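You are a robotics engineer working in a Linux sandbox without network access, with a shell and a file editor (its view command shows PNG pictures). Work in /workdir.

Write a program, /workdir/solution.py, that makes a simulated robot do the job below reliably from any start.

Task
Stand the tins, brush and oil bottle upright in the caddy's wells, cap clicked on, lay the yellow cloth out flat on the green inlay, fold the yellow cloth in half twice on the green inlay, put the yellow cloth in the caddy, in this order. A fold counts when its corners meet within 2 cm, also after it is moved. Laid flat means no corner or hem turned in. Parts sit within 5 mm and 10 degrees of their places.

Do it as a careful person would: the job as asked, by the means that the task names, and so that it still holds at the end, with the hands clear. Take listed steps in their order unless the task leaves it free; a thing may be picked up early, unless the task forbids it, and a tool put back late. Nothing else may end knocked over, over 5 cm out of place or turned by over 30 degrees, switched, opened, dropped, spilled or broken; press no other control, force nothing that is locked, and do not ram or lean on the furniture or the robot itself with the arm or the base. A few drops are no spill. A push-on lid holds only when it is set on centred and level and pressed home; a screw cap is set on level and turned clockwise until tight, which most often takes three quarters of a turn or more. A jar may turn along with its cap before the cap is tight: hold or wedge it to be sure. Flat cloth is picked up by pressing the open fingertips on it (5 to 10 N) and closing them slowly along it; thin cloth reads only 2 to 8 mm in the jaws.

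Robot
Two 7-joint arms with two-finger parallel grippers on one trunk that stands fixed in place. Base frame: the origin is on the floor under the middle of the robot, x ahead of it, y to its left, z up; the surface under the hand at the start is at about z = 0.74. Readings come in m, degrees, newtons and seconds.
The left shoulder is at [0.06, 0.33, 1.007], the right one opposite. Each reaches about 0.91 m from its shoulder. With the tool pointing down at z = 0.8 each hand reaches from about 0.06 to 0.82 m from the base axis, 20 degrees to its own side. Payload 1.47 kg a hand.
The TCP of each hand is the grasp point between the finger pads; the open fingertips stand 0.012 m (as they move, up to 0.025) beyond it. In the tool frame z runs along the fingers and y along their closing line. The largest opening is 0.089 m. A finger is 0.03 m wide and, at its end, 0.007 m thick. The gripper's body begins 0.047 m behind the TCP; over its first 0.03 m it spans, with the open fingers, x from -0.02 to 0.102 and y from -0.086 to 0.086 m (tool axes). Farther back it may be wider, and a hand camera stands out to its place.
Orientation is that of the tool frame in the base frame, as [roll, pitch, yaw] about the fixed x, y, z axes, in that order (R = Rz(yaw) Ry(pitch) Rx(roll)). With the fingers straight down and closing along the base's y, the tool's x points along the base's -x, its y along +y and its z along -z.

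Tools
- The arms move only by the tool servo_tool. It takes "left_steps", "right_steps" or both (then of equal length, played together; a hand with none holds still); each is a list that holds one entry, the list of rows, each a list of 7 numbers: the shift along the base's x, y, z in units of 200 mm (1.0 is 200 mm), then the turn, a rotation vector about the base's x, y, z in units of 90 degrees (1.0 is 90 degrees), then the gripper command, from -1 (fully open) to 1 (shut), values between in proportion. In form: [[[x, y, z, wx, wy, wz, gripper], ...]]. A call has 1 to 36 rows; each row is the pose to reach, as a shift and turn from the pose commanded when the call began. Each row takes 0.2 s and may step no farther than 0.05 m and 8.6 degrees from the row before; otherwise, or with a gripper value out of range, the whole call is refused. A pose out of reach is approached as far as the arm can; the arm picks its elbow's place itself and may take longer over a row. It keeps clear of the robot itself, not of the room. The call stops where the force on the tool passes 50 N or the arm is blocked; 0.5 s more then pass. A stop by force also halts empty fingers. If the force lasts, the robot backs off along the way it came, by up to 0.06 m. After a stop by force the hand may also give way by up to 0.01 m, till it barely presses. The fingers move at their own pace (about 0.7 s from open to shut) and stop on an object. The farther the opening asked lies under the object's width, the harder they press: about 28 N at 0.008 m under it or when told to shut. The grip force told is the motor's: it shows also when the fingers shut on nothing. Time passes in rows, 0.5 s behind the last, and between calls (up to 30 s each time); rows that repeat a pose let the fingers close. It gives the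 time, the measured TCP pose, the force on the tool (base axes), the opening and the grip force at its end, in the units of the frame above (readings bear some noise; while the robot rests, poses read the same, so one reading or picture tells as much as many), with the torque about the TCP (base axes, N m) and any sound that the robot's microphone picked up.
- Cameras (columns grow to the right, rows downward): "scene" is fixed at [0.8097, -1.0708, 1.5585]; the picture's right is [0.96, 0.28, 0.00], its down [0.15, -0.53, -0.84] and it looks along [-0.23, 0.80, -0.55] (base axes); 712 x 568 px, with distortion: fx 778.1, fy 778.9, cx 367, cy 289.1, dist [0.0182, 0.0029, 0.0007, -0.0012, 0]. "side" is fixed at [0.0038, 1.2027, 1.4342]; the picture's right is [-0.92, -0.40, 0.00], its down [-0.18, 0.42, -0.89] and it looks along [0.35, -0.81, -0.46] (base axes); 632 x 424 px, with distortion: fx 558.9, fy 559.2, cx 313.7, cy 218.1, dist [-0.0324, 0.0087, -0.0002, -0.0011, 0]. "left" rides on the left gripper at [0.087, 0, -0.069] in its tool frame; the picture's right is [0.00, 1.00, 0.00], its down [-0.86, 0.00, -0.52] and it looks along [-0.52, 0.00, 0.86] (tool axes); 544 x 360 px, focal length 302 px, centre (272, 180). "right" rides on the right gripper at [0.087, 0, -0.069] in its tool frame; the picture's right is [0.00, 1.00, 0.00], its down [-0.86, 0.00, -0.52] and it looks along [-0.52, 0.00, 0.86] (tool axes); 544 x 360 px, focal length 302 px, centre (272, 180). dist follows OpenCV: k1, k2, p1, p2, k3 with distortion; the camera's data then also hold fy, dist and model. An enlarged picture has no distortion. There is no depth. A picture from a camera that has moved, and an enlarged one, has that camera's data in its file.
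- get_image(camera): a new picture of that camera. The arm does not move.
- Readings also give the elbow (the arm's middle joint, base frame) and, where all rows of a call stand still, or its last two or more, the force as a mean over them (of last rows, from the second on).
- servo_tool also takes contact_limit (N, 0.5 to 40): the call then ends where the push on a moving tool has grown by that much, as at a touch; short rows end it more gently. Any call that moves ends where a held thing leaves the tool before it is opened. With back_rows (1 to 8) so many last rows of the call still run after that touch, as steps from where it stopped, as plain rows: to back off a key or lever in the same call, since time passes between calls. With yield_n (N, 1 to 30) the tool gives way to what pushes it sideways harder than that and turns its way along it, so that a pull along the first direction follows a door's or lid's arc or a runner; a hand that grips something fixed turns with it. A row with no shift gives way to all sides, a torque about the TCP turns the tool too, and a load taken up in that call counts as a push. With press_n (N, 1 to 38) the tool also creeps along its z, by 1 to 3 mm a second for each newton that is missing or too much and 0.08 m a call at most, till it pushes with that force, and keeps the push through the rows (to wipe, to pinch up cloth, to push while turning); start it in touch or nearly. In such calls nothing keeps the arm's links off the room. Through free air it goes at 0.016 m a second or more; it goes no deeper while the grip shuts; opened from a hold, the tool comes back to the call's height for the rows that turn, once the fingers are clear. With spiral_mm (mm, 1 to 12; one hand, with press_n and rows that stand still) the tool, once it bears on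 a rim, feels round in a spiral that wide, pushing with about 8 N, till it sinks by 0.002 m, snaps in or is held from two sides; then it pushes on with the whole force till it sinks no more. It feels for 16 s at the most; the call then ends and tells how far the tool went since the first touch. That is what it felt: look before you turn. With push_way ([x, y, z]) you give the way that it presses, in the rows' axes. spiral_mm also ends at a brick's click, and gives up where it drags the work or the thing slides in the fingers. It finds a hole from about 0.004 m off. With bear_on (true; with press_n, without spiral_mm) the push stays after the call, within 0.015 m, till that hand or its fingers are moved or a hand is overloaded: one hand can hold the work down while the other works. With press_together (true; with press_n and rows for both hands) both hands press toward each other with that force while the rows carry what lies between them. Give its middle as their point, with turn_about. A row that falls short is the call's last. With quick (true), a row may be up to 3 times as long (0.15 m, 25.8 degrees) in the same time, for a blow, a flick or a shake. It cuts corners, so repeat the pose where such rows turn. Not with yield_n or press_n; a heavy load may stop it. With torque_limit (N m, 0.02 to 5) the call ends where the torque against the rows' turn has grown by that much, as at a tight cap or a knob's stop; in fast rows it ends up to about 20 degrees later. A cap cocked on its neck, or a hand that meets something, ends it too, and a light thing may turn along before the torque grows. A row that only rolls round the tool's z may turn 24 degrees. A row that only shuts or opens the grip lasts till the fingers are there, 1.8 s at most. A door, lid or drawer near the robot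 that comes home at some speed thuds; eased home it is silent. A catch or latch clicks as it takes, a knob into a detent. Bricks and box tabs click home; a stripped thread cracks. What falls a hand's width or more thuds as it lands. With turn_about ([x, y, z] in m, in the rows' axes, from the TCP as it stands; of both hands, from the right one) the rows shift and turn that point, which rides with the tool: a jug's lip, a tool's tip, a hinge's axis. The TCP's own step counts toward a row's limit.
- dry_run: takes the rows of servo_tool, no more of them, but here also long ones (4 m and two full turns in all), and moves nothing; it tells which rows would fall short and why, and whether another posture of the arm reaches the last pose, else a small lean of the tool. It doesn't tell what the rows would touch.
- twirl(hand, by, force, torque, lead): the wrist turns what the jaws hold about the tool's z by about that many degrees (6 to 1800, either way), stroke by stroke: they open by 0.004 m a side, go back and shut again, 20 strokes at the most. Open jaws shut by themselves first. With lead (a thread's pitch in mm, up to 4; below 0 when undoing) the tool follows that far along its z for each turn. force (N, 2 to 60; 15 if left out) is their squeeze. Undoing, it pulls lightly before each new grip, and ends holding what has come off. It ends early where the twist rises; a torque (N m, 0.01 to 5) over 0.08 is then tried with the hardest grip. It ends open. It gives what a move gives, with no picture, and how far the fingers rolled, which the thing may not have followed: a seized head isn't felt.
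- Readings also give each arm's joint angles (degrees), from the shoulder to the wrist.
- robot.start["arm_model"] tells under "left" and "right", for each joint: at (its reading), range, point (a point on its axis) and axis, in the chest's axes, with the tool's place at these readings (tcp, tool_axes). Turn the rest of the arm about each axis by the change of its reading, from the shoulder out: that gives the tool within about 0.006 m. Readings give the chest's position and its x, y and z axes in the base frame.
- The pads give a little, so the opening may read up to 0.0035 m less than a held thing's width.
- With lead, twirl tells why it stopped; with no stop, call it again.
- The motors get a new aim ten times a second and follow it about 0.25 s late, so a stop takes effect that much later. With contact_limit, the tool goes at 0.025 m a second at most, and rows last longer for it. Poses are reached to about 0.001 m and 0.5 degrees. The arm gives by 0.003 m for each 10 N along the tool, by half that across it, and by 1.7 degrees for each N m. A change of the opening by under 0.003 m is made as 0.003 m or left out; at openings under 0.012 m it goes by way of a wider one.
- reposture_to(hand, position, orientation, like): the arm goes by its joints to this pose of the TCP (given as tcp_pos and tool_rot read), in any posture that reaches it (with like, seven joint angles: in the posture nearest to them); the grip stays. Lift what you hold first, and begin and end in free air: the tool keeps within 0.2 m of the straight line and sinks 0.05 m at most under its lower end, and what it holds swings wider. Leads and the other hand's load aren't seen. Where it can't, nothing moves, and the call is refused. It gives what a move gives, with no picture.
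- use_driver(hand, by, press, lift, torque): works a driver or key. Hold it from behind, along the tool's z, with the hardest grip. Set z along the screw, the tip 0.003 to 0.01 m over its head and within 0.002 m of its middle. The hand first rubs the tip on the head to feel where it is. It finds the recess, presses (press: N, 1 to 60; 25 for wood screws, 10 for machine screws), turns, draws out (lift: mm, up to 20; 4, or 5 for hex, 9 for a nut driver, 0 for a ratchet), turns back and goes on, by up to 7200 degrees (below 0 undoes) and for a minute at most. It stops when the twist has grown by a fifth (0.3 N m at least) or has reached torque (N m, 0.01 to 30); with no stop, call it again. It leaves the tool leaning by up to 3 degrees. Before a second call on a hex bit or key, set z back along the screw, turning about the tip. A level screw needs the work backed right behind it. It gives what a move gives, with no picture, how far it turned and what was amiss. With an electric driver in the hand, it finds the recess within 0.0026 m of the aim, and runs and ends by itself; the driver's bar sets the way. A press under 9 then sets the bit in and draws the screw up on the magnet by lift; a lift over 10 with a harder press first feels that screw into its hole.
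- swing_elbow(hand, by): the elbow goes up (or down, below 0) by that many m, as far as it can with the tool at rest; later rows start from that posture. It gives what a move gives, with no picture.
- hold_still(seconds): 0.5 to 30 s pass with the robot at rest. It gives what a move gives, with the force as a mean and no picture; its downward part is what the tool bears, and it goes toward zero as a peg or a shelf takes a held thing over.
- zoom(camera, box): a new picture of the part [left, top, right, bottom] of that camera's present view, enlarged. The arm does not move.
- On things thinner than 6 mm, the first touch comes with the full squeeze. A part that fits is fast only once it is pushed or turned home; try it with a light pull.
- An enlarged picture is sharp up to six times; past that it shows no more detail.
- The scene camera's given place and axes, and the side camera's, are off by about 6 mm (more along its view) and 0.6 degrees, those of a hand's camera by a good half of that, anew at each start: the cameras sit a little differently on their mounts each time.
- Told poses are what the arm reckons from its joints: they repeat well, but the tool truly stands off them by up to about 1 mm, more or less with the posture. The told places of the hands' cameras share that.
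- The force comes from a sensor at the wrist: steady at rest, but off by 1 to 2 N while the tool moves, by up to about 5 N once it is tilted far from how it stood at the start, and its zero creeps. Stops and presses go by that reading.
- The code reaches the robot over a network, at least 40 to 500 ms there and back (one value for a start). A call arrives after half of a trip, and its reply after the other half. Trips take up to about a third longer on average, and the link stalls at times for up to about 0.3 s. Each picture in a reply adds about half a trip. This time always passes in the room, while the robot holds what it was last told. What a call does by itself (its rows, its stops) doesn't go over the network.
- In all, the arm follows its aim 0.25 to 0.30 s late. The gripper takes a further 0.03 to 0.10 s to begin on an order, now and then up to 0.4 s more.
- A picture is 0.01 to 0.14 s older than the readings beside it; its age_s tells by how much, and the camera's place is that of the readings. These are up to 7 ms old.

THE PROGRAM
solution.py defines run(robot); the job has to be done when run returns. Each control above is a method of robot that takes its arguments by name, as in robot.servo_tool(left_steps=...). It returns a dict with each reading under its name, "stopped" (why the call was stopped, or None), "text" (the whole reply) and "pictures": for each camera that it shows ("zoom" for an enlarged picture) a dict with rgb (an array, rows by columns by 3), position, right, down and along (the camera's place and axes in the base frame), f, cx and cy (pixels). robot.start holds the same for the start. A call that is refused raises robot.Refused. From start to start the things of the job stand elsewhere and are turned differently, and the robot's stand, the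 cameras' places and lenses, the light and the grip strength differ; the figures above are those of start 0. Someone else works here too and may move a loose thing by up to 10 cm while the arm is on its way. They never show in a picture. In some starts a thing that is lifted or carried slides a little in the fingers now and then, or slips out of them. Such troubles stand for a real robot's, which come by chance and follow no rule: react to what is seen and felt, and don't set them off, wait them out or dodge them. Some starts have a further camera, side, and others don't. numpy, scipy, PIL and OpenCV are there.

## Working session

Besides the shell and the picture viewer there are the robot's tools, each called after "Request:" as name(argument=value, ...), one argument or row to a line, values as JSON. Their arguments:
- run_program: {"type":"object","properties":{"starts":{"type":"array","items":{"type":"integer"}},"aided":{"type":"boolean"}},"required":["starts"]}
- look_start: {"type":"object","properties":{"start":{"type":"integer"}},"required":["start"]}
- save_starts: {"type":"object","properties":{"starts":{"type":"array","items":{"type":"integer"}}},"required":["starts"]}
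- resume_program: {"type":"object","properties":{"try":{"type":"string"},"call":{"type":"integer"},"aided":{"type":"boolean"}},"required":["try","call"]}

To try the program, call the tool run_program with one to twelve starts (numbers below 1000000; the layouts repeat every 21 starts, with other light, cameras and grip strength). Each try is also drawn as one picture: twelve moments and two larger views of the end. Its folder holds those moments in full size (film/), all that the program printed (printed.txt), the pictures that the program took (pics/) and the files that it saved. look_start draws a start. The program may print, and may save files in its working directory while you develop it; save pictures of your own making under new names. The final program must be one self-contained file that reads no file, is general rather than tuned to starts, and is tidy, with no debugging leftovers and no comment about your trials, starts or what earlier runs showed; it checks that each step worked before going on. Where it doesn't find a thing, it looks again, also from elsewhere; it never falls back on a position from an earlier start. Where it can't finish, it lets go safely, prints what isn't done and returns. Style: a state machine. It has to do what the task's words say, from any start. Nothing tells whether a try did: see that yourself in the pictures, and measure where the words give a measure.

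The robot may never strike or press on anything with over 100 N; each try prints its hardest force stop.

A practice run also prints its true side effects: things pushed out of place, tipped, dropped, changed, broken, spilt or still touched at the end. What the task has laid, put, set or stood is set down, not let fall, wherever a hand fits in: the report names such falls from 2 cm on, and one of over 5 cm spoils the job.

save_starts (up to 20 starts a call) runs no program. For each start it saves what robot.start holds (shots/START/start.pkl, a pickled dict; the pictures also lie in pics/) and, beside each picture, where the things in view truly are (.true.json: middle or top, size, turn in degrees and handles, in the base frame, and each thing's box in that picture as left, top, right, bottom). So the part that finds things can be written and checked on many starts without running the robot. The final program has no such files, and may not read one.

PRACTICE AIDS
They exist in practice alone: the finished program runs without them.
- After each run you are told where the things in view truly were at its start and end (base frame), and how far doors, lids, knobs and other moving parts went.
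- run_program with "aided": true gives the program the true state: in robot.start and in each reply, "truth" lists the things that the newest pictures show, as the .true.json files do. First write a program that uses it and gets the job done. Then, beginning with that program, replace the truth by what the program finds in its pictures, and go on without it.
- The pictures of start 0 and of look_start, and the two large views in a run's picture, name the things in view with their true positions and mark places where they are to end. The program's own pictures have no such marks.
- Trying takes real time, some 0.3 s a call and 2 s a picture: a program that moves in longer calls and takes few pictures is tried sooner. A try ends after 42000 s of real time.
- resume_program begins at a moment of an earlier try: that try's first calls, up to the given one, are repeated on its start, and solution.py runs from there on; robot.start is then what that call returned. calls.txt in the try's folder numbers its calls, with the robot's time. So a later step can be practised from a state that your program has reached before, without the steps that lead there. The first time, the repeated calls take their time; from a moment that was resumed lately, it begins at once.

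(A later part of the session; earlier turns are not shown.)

```bash
cd /workdir; cat src/10_motion.py src/55_scout.py
```

```text
import collections
import contextlib
import functools
import itertools

import cv2
import numpy as np
from scipy import ndimage
from scipy.spatial.transform import Rotation

# ----------------------------------------------------------------------------
# Geometry of the robot
#
# A hand pose is the vector [x, y, z, face, lean_x, lean_y, opening]: the TCP,
# the azimuth of the camera's side of the hand, the lean of the fingers from
# straight down (degrees, toward where they point) and the jaws' opening.
# ----------------------------------------------------------------------------

HANDS = ("left", "right")
SIDE = {"left": 1, "right": -1}
SHOULDER = {h: np.array([0.06, 0.33 * SIDE[h], 1.007]) for h in HANDS}
WIDE = 0.089
PAD = 0.0147
REACH = 0.632
UP = np.array([0.0, 0.0, 1.0])
CAMERA_MOUNT = np.array([0.087, 0.0, -0.069])


class Trouble(Exception):
    """A step did not work out; the state machine decides what comes next."""


def norm(v):
    return float(np.linalg.norm(v))


def unit(v):
    v = np.asarray(v, float)
    return v / (np.linalg.norm(v) + 1e-12)


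def heading(degrees):
    return np.array([np.cos(np.radians(degrees)), np.sin(np.radians(degrees))])


def azimuth(v):
    return float(np.degrees(np.arctan2(v[1], v[0])))


def wrap(degrees, period=360.0):
    return (degrees + period / 2) % period - period / 2


def across(v):
    return np.array([-v[1], v[0]])


def at(xy, z):
    return np.array([xy[0], xy[1], z], float)


def pose(p, face=0.0, lean=(0.0, 0.0), opening=WIDE):
    """A hand pose. A single number as lean tips the fingers toward the camera's side."""
    if np.isscalar(lean):
        lean = lean * heading(face)
    return np.array([p[0], p[1], p[2], face, lean[0], lean[1], opening], float)


def moved(q, by=(0.0, 0.0, 0.0), z=None, opening=None):
    q = np.array(q, float)
    q[:3] += by
    if z is not None:
        q[2] = z
    if opening is not None:
        q[6] = opening
    return q


def lean_matrix(lean):
    return Rotation.from_rotvec([lean[1], -lean[0], 0.0], degrees=True).as_matrix()


def axes(q):
    """The tool's axes (columns) in the base frame."""
    c, s = heading(q[3])
    return lean_matrix(q[4:6]) @ np.array([[c, s, 0.0], [s, -c, 0.0], [0.0, 0.0, -1.0]])


def face_and_lean(frame, near):
    z = frame[:, 2]
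    lean = unit(z[:2]) * np.degrees(np.arccos(np.clip(-z[2], -1, 1)))
    face = azimuth(lean_matrix(lean).T @ frame[:, 0])
    return near + wrap(face - near), lean


def outward(hand, p):
    return azimuth(np.asarray(p)[:2] - SHOULDER[hand][:2])


def wrist(hand, q):
    z = axes(q)[:, 2]
    flange = q[:3] - 0.247 * z
    d = at(heading(outward(hand, flange)), -0.15)
    return flange - 0.076 * unit(d - (d @ z) * z)


def in_reach(hand, q):
    return (norm(wrist(hand, q) - SHOULDER[hand]) < REACH
            and abs(q[3] - outward(hand, q)) < 160)


def drawn_in(hand, q):
    """The pose, brought toward the shoulder as far as is needed to reach it."""
    excess = norm(wrist(hand, q) - SHOULDER[hand]) - REACH + 0.01
    return moved(q, at(-max(excess, 0) * heading(outward(hand, q)), 0))


def tip_length(opening):
    """How far the fingertips stand beyond the TCP."""
    return 0.025 - 0.0131 * ((opening - 0.017) / 0.072) ** 2


def tip_of(q):
    return q[:3] + tip_length(q[6]) * axes(q)[:, 2]


def by_tip(hand, tip, face, lean=(0.0, 0.0)):
    """The pose that has the shut fingertips at a point, leaned on away from the shoulder until it is in reach."""
    q = pose(tip, face, lean, 0.0)
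    while True:
        q[:3] = tip - tip_length(0.0) * axes(q)[:, 2]
        if norm(wrist(hand, q) - SHOULDER[hand]) < REACH - 0.004 or norm(q[4:6]) > 80:
            return q
        q[4:6] += heading(outward(hand, tip))


@functools.lru_cache(maxsize=256)
def hand_model(opening):
    """Spheres (x, y, z, radius in the tool's axes) that trace the fingers and cover the rest of the hand."""
    half, tip = opening / 2, tip_length(opening)
    parts = []
    for s in (-1, 1):
        for back, thick in ((0, 0.007), (0.011, 0.01), (0.023, 0.013), (0.036, 0.016)):
            parts += [(x, s * (half + y), tip - back, 0) for x in (-PAD, -PAD / 2, 0, PAD / 2, PAD) for y in (0, thick)]
        parts += [(0, s * (half + 0.016), tip - 0.05, 0.016), (0, s * (half + 0.026), -0.062, 0.019),
                  (0, s * 0.022, -0.077, 0.03), (0, s * 0.015, -0.115, 0.04)]
    parts += [(0, 0, -z, 0.048) for z in (0.16, 0.2, 0.24, 0.28)]
    parts += [(*CAMERA_MOUNT, 0.02), (0.06, 0, -0.1, 0.014), (-0.053, 0, -0.112, 0.03)]
    return np.array(parts)


def hand_spheres(q):
    model = hand_model(round(q[6], 3))
    return q[:3] + model[:, :3] @ axes(q).T, model[:, 3]


def lowest(q):
    centres, radii = hand_spheres(q)
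    return (centres[:, 2] - radii).min()


def strain(hand, q):
    """How awkward a pose is for the arm; infinite if it is out of reach."""
    if not in_reach(hand, q):
        return np.inf
    span = norm(wrist(hand, q) - SHOULDER[hand])
    back = -q[4:6] @ heading(outward(hand, q))
    return (max(0, span - 0.57) * 15 + max(0, 0.33 - span) * 15 + max(0, back) / 25
            + max(0, abs(q[3] - outward(hand, q)) - 120) / 40)


def pose_of(hand, p, frame, opening):
    face, lean = face_and_lean(frame, outward(hand, p))
    return pose(p, face, lean, opening)


def wrist_spheres(hand, q):
    """The wrist, with the motor that stands out to one side of it or the other."""
    w = wrist(hand, q)
    side = unit(np.cross(axes(q)[:, 2], at(heading(outward(hand, w)), -0.15)))
    return w + np.outer((-0.11, 0.0, 0.11), side), np.array([0.045, 0.055, 0.045])


def arm_spheres(hand, q):
    """The hand and the forearm, with the elbow taken to be up."""
    centres, radii = hand_spheres(q)
    w = wrist(hand, q)
    span = min(norm(w - SHOULDER[hand]), 0.645)
    along = unit(w - SHOULDER[hand])
    a = (span ** 2 + 0.298 ** 2 - 0.351 ** 2) / (2 * span)
    elbow = SHOULDER[hand] + a * along + np.sqrt(max(0.298 ** 2 - a ** 2, 0)) * unit(UP - along[2] * along)
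    forearm = np.linspace(w, elbow, 8)
    return np.vstack([centres, forearm]), np.concatenate([radii, np.full(8, 0.055)])


def gap_between(a, b):
    distance = np.linalg.norm(a[0][:, None] - b[0][None], axis=2)
    return float((distance - a[1][:, None] - b[1][None]).min())


def arms_gap(left, right):
    return gap_between(arm_spheres("left", left), arm_spheres("right", right))


def by_hand(stations):
    """A list of {hand: pose} as {hand: [poses]}."""
    return {h: [poses[h] for poses in stations] for h in stations[0]}


class Arms:
    """Moves the hands along straight pieces between poses and keeps the last readings."""

    def __init__(self, robot):
        self.robot = robot
        self.readings = robot.start
        self.snaps = 0
        self.opening = {h: 0.0 if robot.start[h + "_finger_force"] > 4 else robot.start[h + "_width"]
                        for h in HANDS}

    def call(self, name, **arguments):
        try:
            reply = getattr(self.robot, name)(**arguments)
        except self.robot.Refused as refusal:
            raise Trouble(f"{name} was refused: {refusal}") from None
        if "left_tcp_pos" in reply:
            self.readings = reply
            self.snaps += any("heard" in line and "snap" in line for line in reply["text"].splitlines())
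        return reply

    def read(self, hand, name):
        return np.array(self.readings[f"{hand}_{name}"], float)

    def width(self, hand):
        return float(self.read(hand, "width"))

    def force(self, hand):
        return self.read(hand, "wrist_force")

    def frame(self, hand):
        return Rotation.from_euler("xyz", self.read(hand, "tool_rot"), degrees=True).as_matrix()

    def pose(self, hand):
        p = self.read(hand, "tcp_pos")
        roll = self.read(hand, "joint angles")[6]
        near = azimuth(p - self.read(hand, "elbow")) + SIDE[hand] * roll
        face, lean = face_and_lean(self.frame(hand), near)
        return pose(p, face, lean, self.opening[hand])

    def rows(self, ways, step, turn):
        """Cuts the ways of one or both hands into rows that they play together."""
        last = {h: self.pose(h) for h in ways}
        rows = {h: [] for h in ways}
        for goals in zip(*ways.values()):
            count = 1
            for h, q in zip(ways, goals):
                d = q - last[h]
                count = max(count, int(np.ceil(norm(d[:3]) / step)),
                            int(np.ceil((abs(d[3]) + norm(d[4:6])) / turn)))
            for h, q in zip(ways, goals):
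                rows[h] += [last[h] + (q - last[h]) * k / count for k in range(1, count + 1)]
                last[h] = q
        return rows

    def steps(self, hand, rows):
        """The rows in the servo's units; each turn is told the way round that follows on from the last."""
        p, frame = self.read(hand, "tcp_pos"), self.frame(hand)
        steps, last = [], np.zeros(3)
        for q in rows:
            turn = Rotation.from_matrix(axes(q) @ frame.T).as_rotvec(degrees=True)
            last = min(turn, turn - 360 * unit(turn), key=lambda t: norm(t - last))
            steps.append([float(v) for v in (*(q[:3] - p) / 0.2, *last / 90, np.clip(1 - 2 * q[6] / WIDE, -1, 1))])
        return [steps]

    def move(self, ways, step=0.045, turn=7.0, **options):
        """Plays ways ({hand: [poses]}); returns why it was stopped, or None."""
        rows = self.rows(ways, step, turn)
        total, done = len(next(iter(rows.values()))), 0
        while done < total:
            count = min(36, total - done)
            for h in rows:
                start = self.pose(h)
                swing = [abs(q[3] - start[3]) + norm(q[4:6] - start[4:6]) for q in rows[h][done:done + count]]
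                count = min([count] + [max(k, 1) for k, s in enumerate(swing) if s > 125])
            part = {h: rows[h][done:done + count] for h in rows}
            reply = self.call("servo_tool", **{h + "_steps": self.steps(h, part[h]) for h in part}, **options)
            for h in part:
                self.opening[h] = part[h][-1][6]
            done += count
            if reply["stopped"]:
                return reply["stopped"]
            if done < total and any(norm(self.read(h, "tcp_pos") - part[h][-1][:3]) > 0.004 for h in part):
                if any(norm(self.read(h, "tcp_pos") - part[h][-1][:3]) > 0.03 for h in part):
                    return "fell short"
                rows, done = self.rows({h: rows[h][done:] for h in rows}, step * 1.02, turn * 1.02), 0
                total = len(next(iter(rows.values())))
        return None

    def go(self, ways, slack=0.012, **options):
        """A move through free air that has to arrive."""
        stopped = self.move(ways, **options)
        for h, way in ways.items():
            q = self.pose(h)
            if norm(q[:3] - way[-1][:3]) > slack or norm(q[3:6] - way[-1][3:6]) > 8:
                raise Trouble(f"the {h} hand did not arrive ({stopped or 'out of reach'})")

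    def can_follow(self, ways):
        """Whether the robot's own check finds all of the ways in reach."""
        for coarse in (1, 1.5, 2, 3):
            rows = self.rows(ways, 0.1 * coarse, 25 * coarse)
            if all(len(part) <= 36 for part in rows.values()):
                break
        steps = {h + "_steps": self.steps(h, part[:36]) for h, part in rows.items()}
        return "every row is in reach" in self.call("dry_run", **steps)["text"]

    def shift(self, hand, by=(0.0, 0.0, 0.0), opening=None, **options):
        return self.move({hand: [moved(self.pose(hand), by, opening=opening)]}, **options)

    def reposture(self, hand, by=(0.0, 0.0, 0.0)):
        """Goes to a plain posture with the elbow up, and shifts the hand on the way."""
        joints = self.read(hand, "joint angles")
        log('   UNWIND', hand, joints)  #DBG
        with contextlib.suppress(Trouble):
            self.call("reposture_to", hand=hand, position=(self.read(hand, "tcp_pos") + by).tolist(),
                      orientation=self.read(hand, "tool_rot").tolist(), like=[0.0, -15.0, 0.0, 115.0, 0.0, *joints[5:].tolist()])
        log('   UNWOUND', hand, self.read(hand, "joint angles"))  #DBG

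    def is_wound_up(self, hand):
        return np.abs(self.read(hand, "joint angles")[[0, 2]]).max() > 135

    def unlock(self, hand):
        """Bends an elbow that has been stretched past straight, which no straight move can do."""
        if self.read(hand, "joint angles")[3] < 25:
            self.shift(hand, 0.06 * UP, step=0.01)
            self.reposture(hand, at(-0.07 * heading(outward(hand, self.pose(hand))), 0.05))


# ----------------------------------------------------------------------------
# Looking about with the hands' cameras
# ----------------------------------------------------------------------------

class Scout:
    PARKED = {"left": pose((0.36, 0.38, 1.08)), "right": pose((0.36, -0.38, 1.08))}
    LOOKOUTS = (((0.55, -0.27), 90), ((0.47, -0.2), 0), ((0.42, -0.33), -90),
                ((0.5, 0.0), 60), ((0.72, -0.3), 0), ((0.7, 0.0), 20))
    MOUNTING = (0.003, 0.003, 0.006, 0.006, 0.006, 0.006)

    def __init__(self, arms, eyes, room):
        self.arms, self.eyes, self.room = arms, eyes, room

    def way_to(self, goals, height=0.11, via=None):
        """The stations that take one or both hands to poses, over the top of everything on the table."""
        def raised(q):
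            return moved(q, UP * max(0, self.room.table + height - lowest(q)))

        starts = {h: self.arms.pose(h) for h in goals}
        stations = [{h: raised(poses[h]) for h in goals} for poses in (starts, via, goals) if poses]
        stations[0] = {h: drawn_in(h, q) for h, q in stations[0].items()}
        way = stations[:1] * 2 if any(stations[0][h][2] > starts[h][2] + 0.005 for h in goals) else []
        for a, b in zip(stations, stations[1:]):
            count = max(int(max(norm(b[h][:3] - a[h][:3]) / 0.13, norm(b[h][3:6] - a[h][3:6]) / 40)) + 1 for h in goals)
            way += [{h: drawn_in(h, raised(a[h] + (b[h] - a[h]) * k / count)) for h in goals} for k in range(1, count)]
            way += [b]
        if any(stations[-1][h][2] > goals[h][2] for h in goals):
            way += [stations[-1], goals]
        return way

    def travel(self, goals, height=0.11):
        self.arms.go(by_hand(self.way_to(goals, height)))
        for hand, q in goals.items():
            if q[6] == WIDE and lowest(q) > self.room.table + 0.25 and self.arms.is_wound_up(hand):
                self.arms.reposture(hand)

    def park(self, *hands):
        self.travel({h: self.PARKED[h] for h in hands})

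    def view_of(self, hand, target, distance, slants=(0, -15, -30), faces=range(-135, 136, 15)):
        """Goes to the handiest pose that looks at the target and takes a picture; None if there is none."""
        now, options = self.arms.pose(hand), []
        for (rank, slant), face in itertools.product(enumerate(slants), faces):
            q = viewing(target, distance, wrap(face), slant)
            q[2] += max(0, self.room.table + 0.105 - lowest(q))
            options.append((strain(hand, q) + rank + abs(q[3] - now[3]) / 400 + abs(q[3]) / 300, q))
        for _, q in sorted((o for o in options if o[0] < np.inf), key=lambda o: o[0])[:3]:
            try:
                self.travel({hand: q})
            except Trouble:
                continue
            return self.eyes.look(hand)
        return None

    def lookout(self, k):
        xy, face = self.LOOKOUTS[k]
        return self.view_of("right", at(xy, self.room.table), 0.48, (0,), (face, face / 2))

    def find_caddy(self):
        """Looks until the caddy shows; returns it with the picture."""
        for k in range(len(self.LOOKOUTS)):
            view = self.lookout(k)
            caddy = view and Caddy.find(view, self.room.table, self.room.stowed)
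            if caddy:
                return caddy, view
        raise Trouble("the caddy was not found")

    def measure_caddy(self):
        """Measures the caddy's place from several sides; the first time, also the table's height
        and the right camera's mounting error."""
        room = self.room
        caddy, first = self.find_caddy()
        views = [self.view_of("right", caddy.point(0, -0.07), 0.27, slants, faces)
                 for slants, faces in (((31, 15), (130, 110)), ((0,), (0,)), ((31, 15), (-130, -110)))]
        views = [first] + [view for view in views if view]
        known = "right" in self.eyes.correction
        spread = None if known else (0.014, 0.014, 0.008, 0.05) + self.MOUNTING
        caddy, share, correction = caddy.fit(views, 0.014, room.stowed, spread)
        log('   caddy', caddy.top, caddy.yaw, share, correction)  #DBG
        if share < 0.5 or len(views) < 3:
            raise Trouble("the views of the caddy do not agree")
        room.set_caddy(caddy)
        if not known:
            room.table = caddy.top[2] - caddy.HEIGHT
            self.adjust("right", correction, first)

    def calibrate_left(self):
        """Learns the left camera's mounting error from views of the caddy."""
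        caddy = self.room.caddy
        faces = outward("left", caddy.top) + np.array([0, -15, 15])
        views = [self.view_of("left", caddy.point(0, 0.03), distance, (-20, -30, -40, -50), faces)
                 for distance in (0.45, 0.3)]
        views = [view for view in views if view]
        if views:
            _, share, correction = caddy.fit(views, 0.014, self.room.stowed, (0.0002,) * 4 + self.MOUNTING)
            log('   left', len(views), share, correction)  #DBG
            if share > 0.3:
                return self.adjust("left", correction, views[0])
        raise Trouble("the left camera does not find the caddy where the right one did")

    def adjust(self, hand, correction, view):
        """Keeps a camera's mounting error, and the colour that it gives the table beside the caddy."""
        caddy = self.room.caddy
        beside = np.array([caddy.point(x, y, -caddy.HEIGHT) for x in (-0.2, -0.17, -0.145, 0.145, 0.17, 0.2)
                           for y in np.linspace(-0.12, 0.12, 13)])
        self.eyes.grey[hand] = np.median(view.sample(view.rgb, beside[view.sees(beside)]), axis=0)
        self.eyes.correction[hand] = correction

    def caddy_stands(self, view, least=0.45, slack=0.003):
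        """Whether the picture shows the caddy where it was measured."""
        caddy, share, _ = self.room.caddy.fit([view], 0.004, self.room.stowed)
        log('   caddy check', np.round((caddy.top - self.room.caddy.top) * 1000, 1), round(caddy.yaw - self.room.caddy.yaw, 2), round(share, 2))  #DBG
        return share > least and norm(caddy.top - self.room.caddy.top) < slack
```

```bash
cd /workdir; ls runs | tail -40 | tr '\n' ' '; echo; cat dev/flow.py; cat dev/sheets.py; cat dev/f2.py; python3 dev/flow.py '079_start6' | cut -c1-260
```

```text
072_start7 073_start7 074_start7 075_start7 076_start7 077_start7 078_start23 078_start24 078_start25 078_start27 078_start28 078_start29 078_start30 078_start31 078_start32 078_start33 078_start34 078_start35 079_start10 079_start12 079_start13 079_start14 079_start16 079_start17 079_start3 079_start4 079_start6 079_start7 079_start8 079_start9 080_start9 081_start9 082_start9 083_start9 084_start9 085_start9 086_start9 087_start9 088_start9 089_start9 
import sys,re,glob,numpy as np
for d in sorted(glob.glob('/workdir/runs/'+sys.argv[1]),key=lambda d:int(d.split('start')[-1])):
    out=[];state=''
    for l in open(d+'/log.txt'):
        t=l.split()
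        if not t: continue
        if t[0]=='=====':
            state=t[1]
            m={'settle_cloth':'s','smooth_cloth':'m','fold_cloth_again':'G','press_cloth':'i','square_cloth':'q','fold_cloth':'F','stow_cloth':'STOW'}.get(state)
            if m: out.append(m)
        if t[0]=='choose': out.append('c')
        if t[0]=='PINCH' and state=='spread_cloth' and t[1] in('3','4','8','9'): out.append('p' if t[1] in '34' else 'f')
        if t[0]=='TAUT': out.append(f'({float(t[1])*100:.0f})')
        if t[0]=='TROUBLE': out.append('!')
        if t[0]=='UNWIND': out.append('U')
        if t[0]=='SHEET':
            s=f' {t[1][1:]}:{float(t[3])*100:.0f}'
            m=re.search(r'pairs (.*)',l)
            if m:
                p=eval(m.group(1))
                if max(p)<120: s+=f'<<{max(p)}>>'
                elif max(p[:2])<60: s+=f'<{p[0]},{p[1]}>'
            out.append(s)
    print(d.split('start')[-1],''.join(out)[:900])
"montage of the looks of a run: sheets.py RUN k k k"
exec(open('/workdir/dev/ld.py').read())
def plan_of(run,k,cell=0.002):
    f=glob.glob(f'/workdir/runs/{run}/k{k:02d}_*.pkl')[0]; (views,o),t=pickle.load(open(f,'rb'))
    Vs=[]
    for d in views: v=View.__new__(View); v.__dict__.update(d); Vs.append(v)
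    plan=Plan((o[0]-0.06,o[1]-0.1),(o[0]+0.54,o[1]+0.46),cell)
    return Vs,plan,o,t
if __name__=='__main__':
    out=[]
    for a in sys.argv[1:]:
        run,ks=a.split(':')
        for k in ks.split(','):
            Vs,plan,o,t=plan_of(run,int(k)); S=Sheet.find(Vs,plan,0.742); im=np.ascontiguousarray(S.picture[...,::-1])
            for c in (t['own_corners'] if t else []): cv2.circle(im,tuple(plan.index(c)[::-1].astype(int)),3,(0,0,255),1)
            im=np.ascontiguousarray(im[::-1,::-1]); cv2.putText(im,f"{run.split('start')[1]}:{k}",(3,14),0,0.5,(255,255,255),1); out.append(im)
    while len(out)%5: out.append(0*out[0])
    cv2.imwrite('/tmp/a.png',np.vstack([np.hstack(out[i:i+5]) for i in range(0,len(out),5)]))
"""fold 2 by layer: order outer-top, inner-top, inner-bottom, outer-bottom"""
import sys,re,glob,numpy as np
def S(v): return '['+' '.join(f'{x:4.0f}' for x in v)+']'
for pat in sys.argv[1:]:
  for d in sorted(glob.glob('/workdir/runs/'+pat),key=lambda d:int(d.split('start')[-1])):
    L=open(d+'/log.txt').read().split('\n'); on=False; c0=None; pre=None
    for l in L:
        t=l.split()
        if not t: continue
        if t[0]=='=====':
            if t[1]=='fold_cloth_again': on=True; call=t[-1]; nips=[]; P=None; pre=c0; lay=None
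            if t[1]=='fold_cloth': flat=c0
        if on and t[0] in('NIP',) or on and t[0]=='PINCH' and t[1]!='0.0': nips.append(t[1]+':'+','.join(f'{1000*float(x):.0f}' for x in re.findall(r'0\.\d+',l.split('[')[1])))
        if on and t[0]=='SLACK': nips.append('s')
        if on and t[0]=='pinched':
            P=np.array(eval(l.split('pinched')[1].split('tips')[0]),float); m=np.array(eval(l.split('tips')[1]))[:,:2].astype(float)
        if t[0]=='SHEET' and ' c ' in l:
            c0=np.array(eval(re.search(r' c (.*) pairs',l).group(1)),float)
            if on and P is not None and pre is not None:
                u=m[0]-m[1]; u/=np.linalg.norm(u); n=np.array([u[1],-u[0]]); N=(P[:,:2]-m[1])@n
                near=np.argsort(flat[:,0])[:2]   # in fold 1 the near half ends below (inner layer)
                inner=np.isin(np.arange(4),near); top=N<0
                o=[int(np.flatnonzero((inner==a)&(top==b))[0]) for a,b in ((0,1),(1,1),(1,0),(0,0))] if sum(top&inner)==1==sum(top&~inner) else None
                if o:
                    sg=np.sign(u[0]); e=c0-c0.mean(0); N0=(pre[:,:2]-m[1])@n; U0=pre[:,0]-pre[:,0].mean()
                    dm=np.linalg.norm(c0[:,None]-c0[None],axis=2).max()
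                    print(d.split('/')[-1].replace('start',''),call,'LR'[int(sg<0)],'n0',S(abs(N0[o])-148.5),'u0',S(U0[o]),'n',S(abs(N[o])),'x',S(e[o,0]),'u',S(sg*e[o,1]),'z',S(c0[o,2]),f'{dm:3.0f}',' '.join(nips))
            on=False
6 U 0:18c(34) 1:66c(38) 2:77c(23) 3:88c(24) 4:89c(24) 5:90 6:45c(38) 7:68c(24)
```

```bash
cd /workdir; python3 dev/flow.py '079_*' | cut -c1-330; python3 dev/flow.py '078_*' | cut -c1-330; python3 dev/sheets.py 079_start6:0,1,2,3,4,5,6,7 078_start34:0,1,2,3,4,5,6; grep -h "   inlay" runs/079_start6/log.txt runs/078_start34/log.txt | cut -c1-100
```

```text
3 U 0:19c(28) 1:37c(32) 2:48c(35) 3:79c(26) 4:98c(26) 5:99qF 6:51<10,11>G 7:50<21,14> 8:48<17,14> 9:47<26,14> 10:45<24,13> 11:45<24,7> 12:46<40,6> 13:48<26,5>
4 U 0:26 1:28 2:26c(30) 3:74c(38) 4:82c(39) 5:92c(27)U 6:98qF 7:51<23,9>G 8:50<24,10> 9:48<17,11> 10:49<18,17> 11:48<17,21> 12:46<17,20> 13:47<36,21> 14:48<32,20>
6 U 0:18c(34) 1:66c(38) 2:77c(23) 3:88c(24) 4:89c(24) 5:90 6:45c(38) 7:68c(24)
7 U 0:27 1:34c(27) 2:45c(35) 3:55c(38) 4:93c(26) 5:93c(26) 6:99qF 7:52<11,5>G 8:51<15,4> 9:47<5,5> 10:47<4,7> 11:45<4,16> 12:44<4,19> 13:44<18,18>
8  0:22 1:34c(33) 2:45c(29) 3:60c(14) 4:49s 5:62c(14) 6:87c(27) 7:100qF 8:51<8,2>G 9:51<13,4> 10:48<2,3> 11:50<6,3> 12:50<6,3> 13:47<5,6> 14:48<21,6> 15:50<15,4> 16:49<14,14> 17:49<14,19>
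9  0:30c(36)U 1:58c(26) 2:99qF 3:51<4,6>G 4:50<5,9> 5:48<10,9> 6:50<17,19> 7:44<14,10> 8:44<14,7> 9:45<17,8> 10:45<19,13> 11:45<19,14> 12:45<19,10> 13:45<27,10>
10  0:17c(41) 1:48c(26) 2:92c(27) 3:100F 4:51<6,7>G 5:50<11,24> 6:47<17,24> 7:48<18,24> 8:47<19,19> 9:45<18,29> 10:44<13,29> 11:47<13,26> 12:48<13,21> 13:47<13,14>
12 U 0:25c(39) 1:75c(22) 2:52s 3:66c(22) 4:84c(22) 5:56s 6:72c(22)U 7:85c(40)U 8:89c(27) 9:98q 10:100qF 11:51<11,19>G 12:49<26,23> 13:48<27,29> 14:47<27,28> 15:48<25,28>
13 U 0:17c(21) 1:33c(37) 2:68c(26) 3:89c(24) 4:88c(23) 5:89 6:36c(35) 7:71c(19) 8:65c(18) 9:69c(38) 10:96c(27) 11:99c(26) 12:100qF 13:51<7,32>G 14:51<6,33>
14  0:20c(29) 1:50c(38) 2:92c(28) 3:98c(27) 4:100FU 5:51<6,19>G 6:50<5,22> 7:48<6,16> 8:50<7,13> 9:47<6,14> 10:47<4,13> 11:46<5,11> 12:47<4,11> 13:48<7,11> 14:46<10,11> 15:46<10,10>
16  0:21 1:31c(44) 2:55 3:55c(32) 4:82c(34) 5:94c(27) 6:100qF 7:51<10,11>G 8:50<14,13> 9:48<15,17> 10:49<13,16> 11:49<13,16> 12:47<6,17> 13:47<5,29>
17  0:18c(24) 1:39c(31) 2:54c(26)U 3:94c(27) 4:100c(27) 5:100qF 6:51<20,5>G 7:50<18,9> 8:48<17,9> 9:50<16,15> 10:47<25,12> 11:47<25,11> 12:46<30,11> 13:47<36,9>
23 UU!U!!!!!!!!!!
24 U!U 0:20! 1:20c(20) 2:30c(22) 3:45c(29) 4:44c(31) 5:44 6:33c(15) 7:64c(41) 8:58c(32) 9:61c(34) 10:60 11:34c(28) 12:75c(26) 13:100m 14:98c(27) 15:99m 16:96c(27) 17:101m 18:98q 19:100q 20:101F 21:52<3,2>G 24:27<<18>> 25:46 26:31c(32)U 27:82c(27) 28:94c(26)U 29:100m 30:98q 31:100F 32:52<11,6>G
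25 U!!!U 0:26 1:30c(38) 2:45c(48) 3:49c(25) 4:80c(39)U 5:68c(21) 6:79c(18) 7:79c(21) 8:81 9:33c(35) 10:61c(26) 11:100m 12:93c(26) 13:92c(27) 14:100m 15:98F 16:52<34,11> 17:31c(37) 18:58c(27) 19:100m 20:96c(27) 21:100mU 22:98q 23:100q 24:101F 25:51<10,7>GU 28:27<<39>> 29:44s 30:44c(38) 31:70c(20) 32:77c(22)
27 !U 0:18c(35) 1:62c(20) 2:75c(20) 3:84c(22) 4:84c(23) 5:86 6:30c(44) 7:48c(23) 8:49c(28) 9:100m 10:91s 11:97c(28)U 12:100s 13:100m 14:101q 15:101F 16:52<7,5>G 19:26<<25>> 20:31c(15) 21:64c(25) 22:100m 23:92c(27) 24:100m 25:95c(27) 26:100m 27:98q 28:100q 29:101FU 30:52<11,5>G 33:26<<22>>i 34:26<<22>>STOW 35:24<<21>> 36:26<<21>>
28 UU 0:27 1:44c(27) 2:84c(36) 3:88c(28)U 4:99m 5:97c(27) 6:100m 7:90c(27) 8:99m 9:96c(27) 10:99mU 11:98q 12:99q 13:100F 14:51<5,7>GU 17:27<<26>> 18:34c(36) 19:55c(23) 20:99m 21:93c(27) 22:99m 23:98c(27) 24:100m 25:96c(27) 26:99m 27:97c(26) 28:100m 29:51 30:45c(33) 31:68c(25) 32:78c(26) 33:96m 34:93c(25) 35:99c(27) 36:100mU 37:8
29  0:23 1:41c(37) 2:44c(25) 3:96m 4:90c(27) 5:99m 6:93c(26) 7:100m 8:97c(27) 9:100m 10:93c(27) 11:99m 12:93c(27) 13:100m 14:96c(27) 15:100m 16:97c(27) 17:101m 18:100q 19:100q 20:100q 21:100F 22:51<3,3>G 25:27<<25>> 26:48s 27:52c(39) 28:47c(20) 29:76c(21) 30:80c(40) 31:74c(23) 32:85c(23) 33:90c(24) 34:87c(23) 35:90 36:32c(47) 37
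30  0:30c(34) 1:74c(26) 2:100m 3:99q 4:100F 5:51<4,3>G 8:25<<16>>i 9:25<<16>>STOW 10:25<<12>> 11:26<<12>> 12:28c(30) 13:49c(34) 14:77c(27) 15:78c(28)U 16:81 17:33c(29) 18:35c(26) 19:74c(26)U 20:99m 21:55c(26) 22:100c(28) 23:101m 24:93c(26) 25:99m 26:94c(26) 27:100m 28:97q 29:98FU 30:50<5,8>G 33:25<<12>>i 34:25<<11>>STOW 35:24<<1
31 !U 0:18c(36) 1:60c(17)U 2:53 3:45c(28) 4:70c(30) 5:82c(28) 6:84c(26)U 7:97m 8:94c(26) 9:98mU 10:52 11:21 12:28c(28) 13:44c(25) 14:47c(39)U 15:42c(47)U 16:46c(25) 17:96m 18:72c(25) 19:96c(26) 20:96m 21:50c(22) 22:84c(26) 23:96c(26) 24:97m 25:90 26:44c(48) 27:42c(25) 28:81c(23)
32 !U 0:23 1:27c(25)U 2:45c(25) 3:97s 4:97c(25) 5:100m 6:99q 7:100F 8:51<4,9>GU 11:27<<29>>i 12:27<<29>>STOW 13:26<<31>> 14:28<<31>> 15:39c(14) 16:52c(28)U 17:93c(28) 18:100m 19:98q 20:100q 21:101F 22:52<20,22>G 25:29<<104>>s 26:29<<104>>c(17) 27:32c(39) 28:49c(39) 29:60c(21) 30:88c(27) 31:99m 32:97c(23) 33:98m 34:90c(26) 35:98m
33  0:24c(38) 1:80c(25) 2:98c(27) 3:100m 4:44c(23) 5:98s 6:99c(26) 7:101m 8:100q 9:101q 10:101F 11:52<7,12>G 14:27<<21>> 15:40c(47) 16:44c(45) 17:55c(19) 18:88c(26) 19:98m 20:96c(26) 21:98m 22:98q 23:98qU 24:98q 25:99F 26:51<13,8>G 29:26<<14>>i 30:26<<13>>STOW 31:26<<21>>
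34 U 0:18c(21) 1:37c(37) 2:76c(26) 3:68c(35) 4:66c(26) 5:98c(27) 6:98m 7:95c(27) 8:100m 9:94c(27) 10:98m 11:98c(27) 12:99m 13:92c(27) 14:98m 15:97 16:32c(35) 17:90c! 18:90c(27)
35 UU!!U!U 0:21c(41) 1:48c(19) 2:75c(40)U 3:91c(27) 4:101m 5:98q 6:99F 7:51<8,6>G 10:27<<29>> 11:29c(22) 12:73c(24) 13:85c(23) 14:86c(25) 15:87 16:43c(33) 17:96c(38) 18:94c(27) 19:99c(28)U 20:100m 21:98q 22:100q 23:100qU 24:100F 25:52<12,12>G 28:28<<49>> 29:39c(25) 30:87c(26) 31:100m 32:60c(25) 33:99m 34:97q 35:99F 36:51<2,10>G
   inlay 0.40700000000000003 -0.179 0.246 48 [ 0.64898212 -0.319627    0.76553978] -0.13139259320246
   inlay 0.40700000000000003 -0.07900000000000001 0.344 47 [ 0.64866638 -0.22019996  0.76518634] -0.
```

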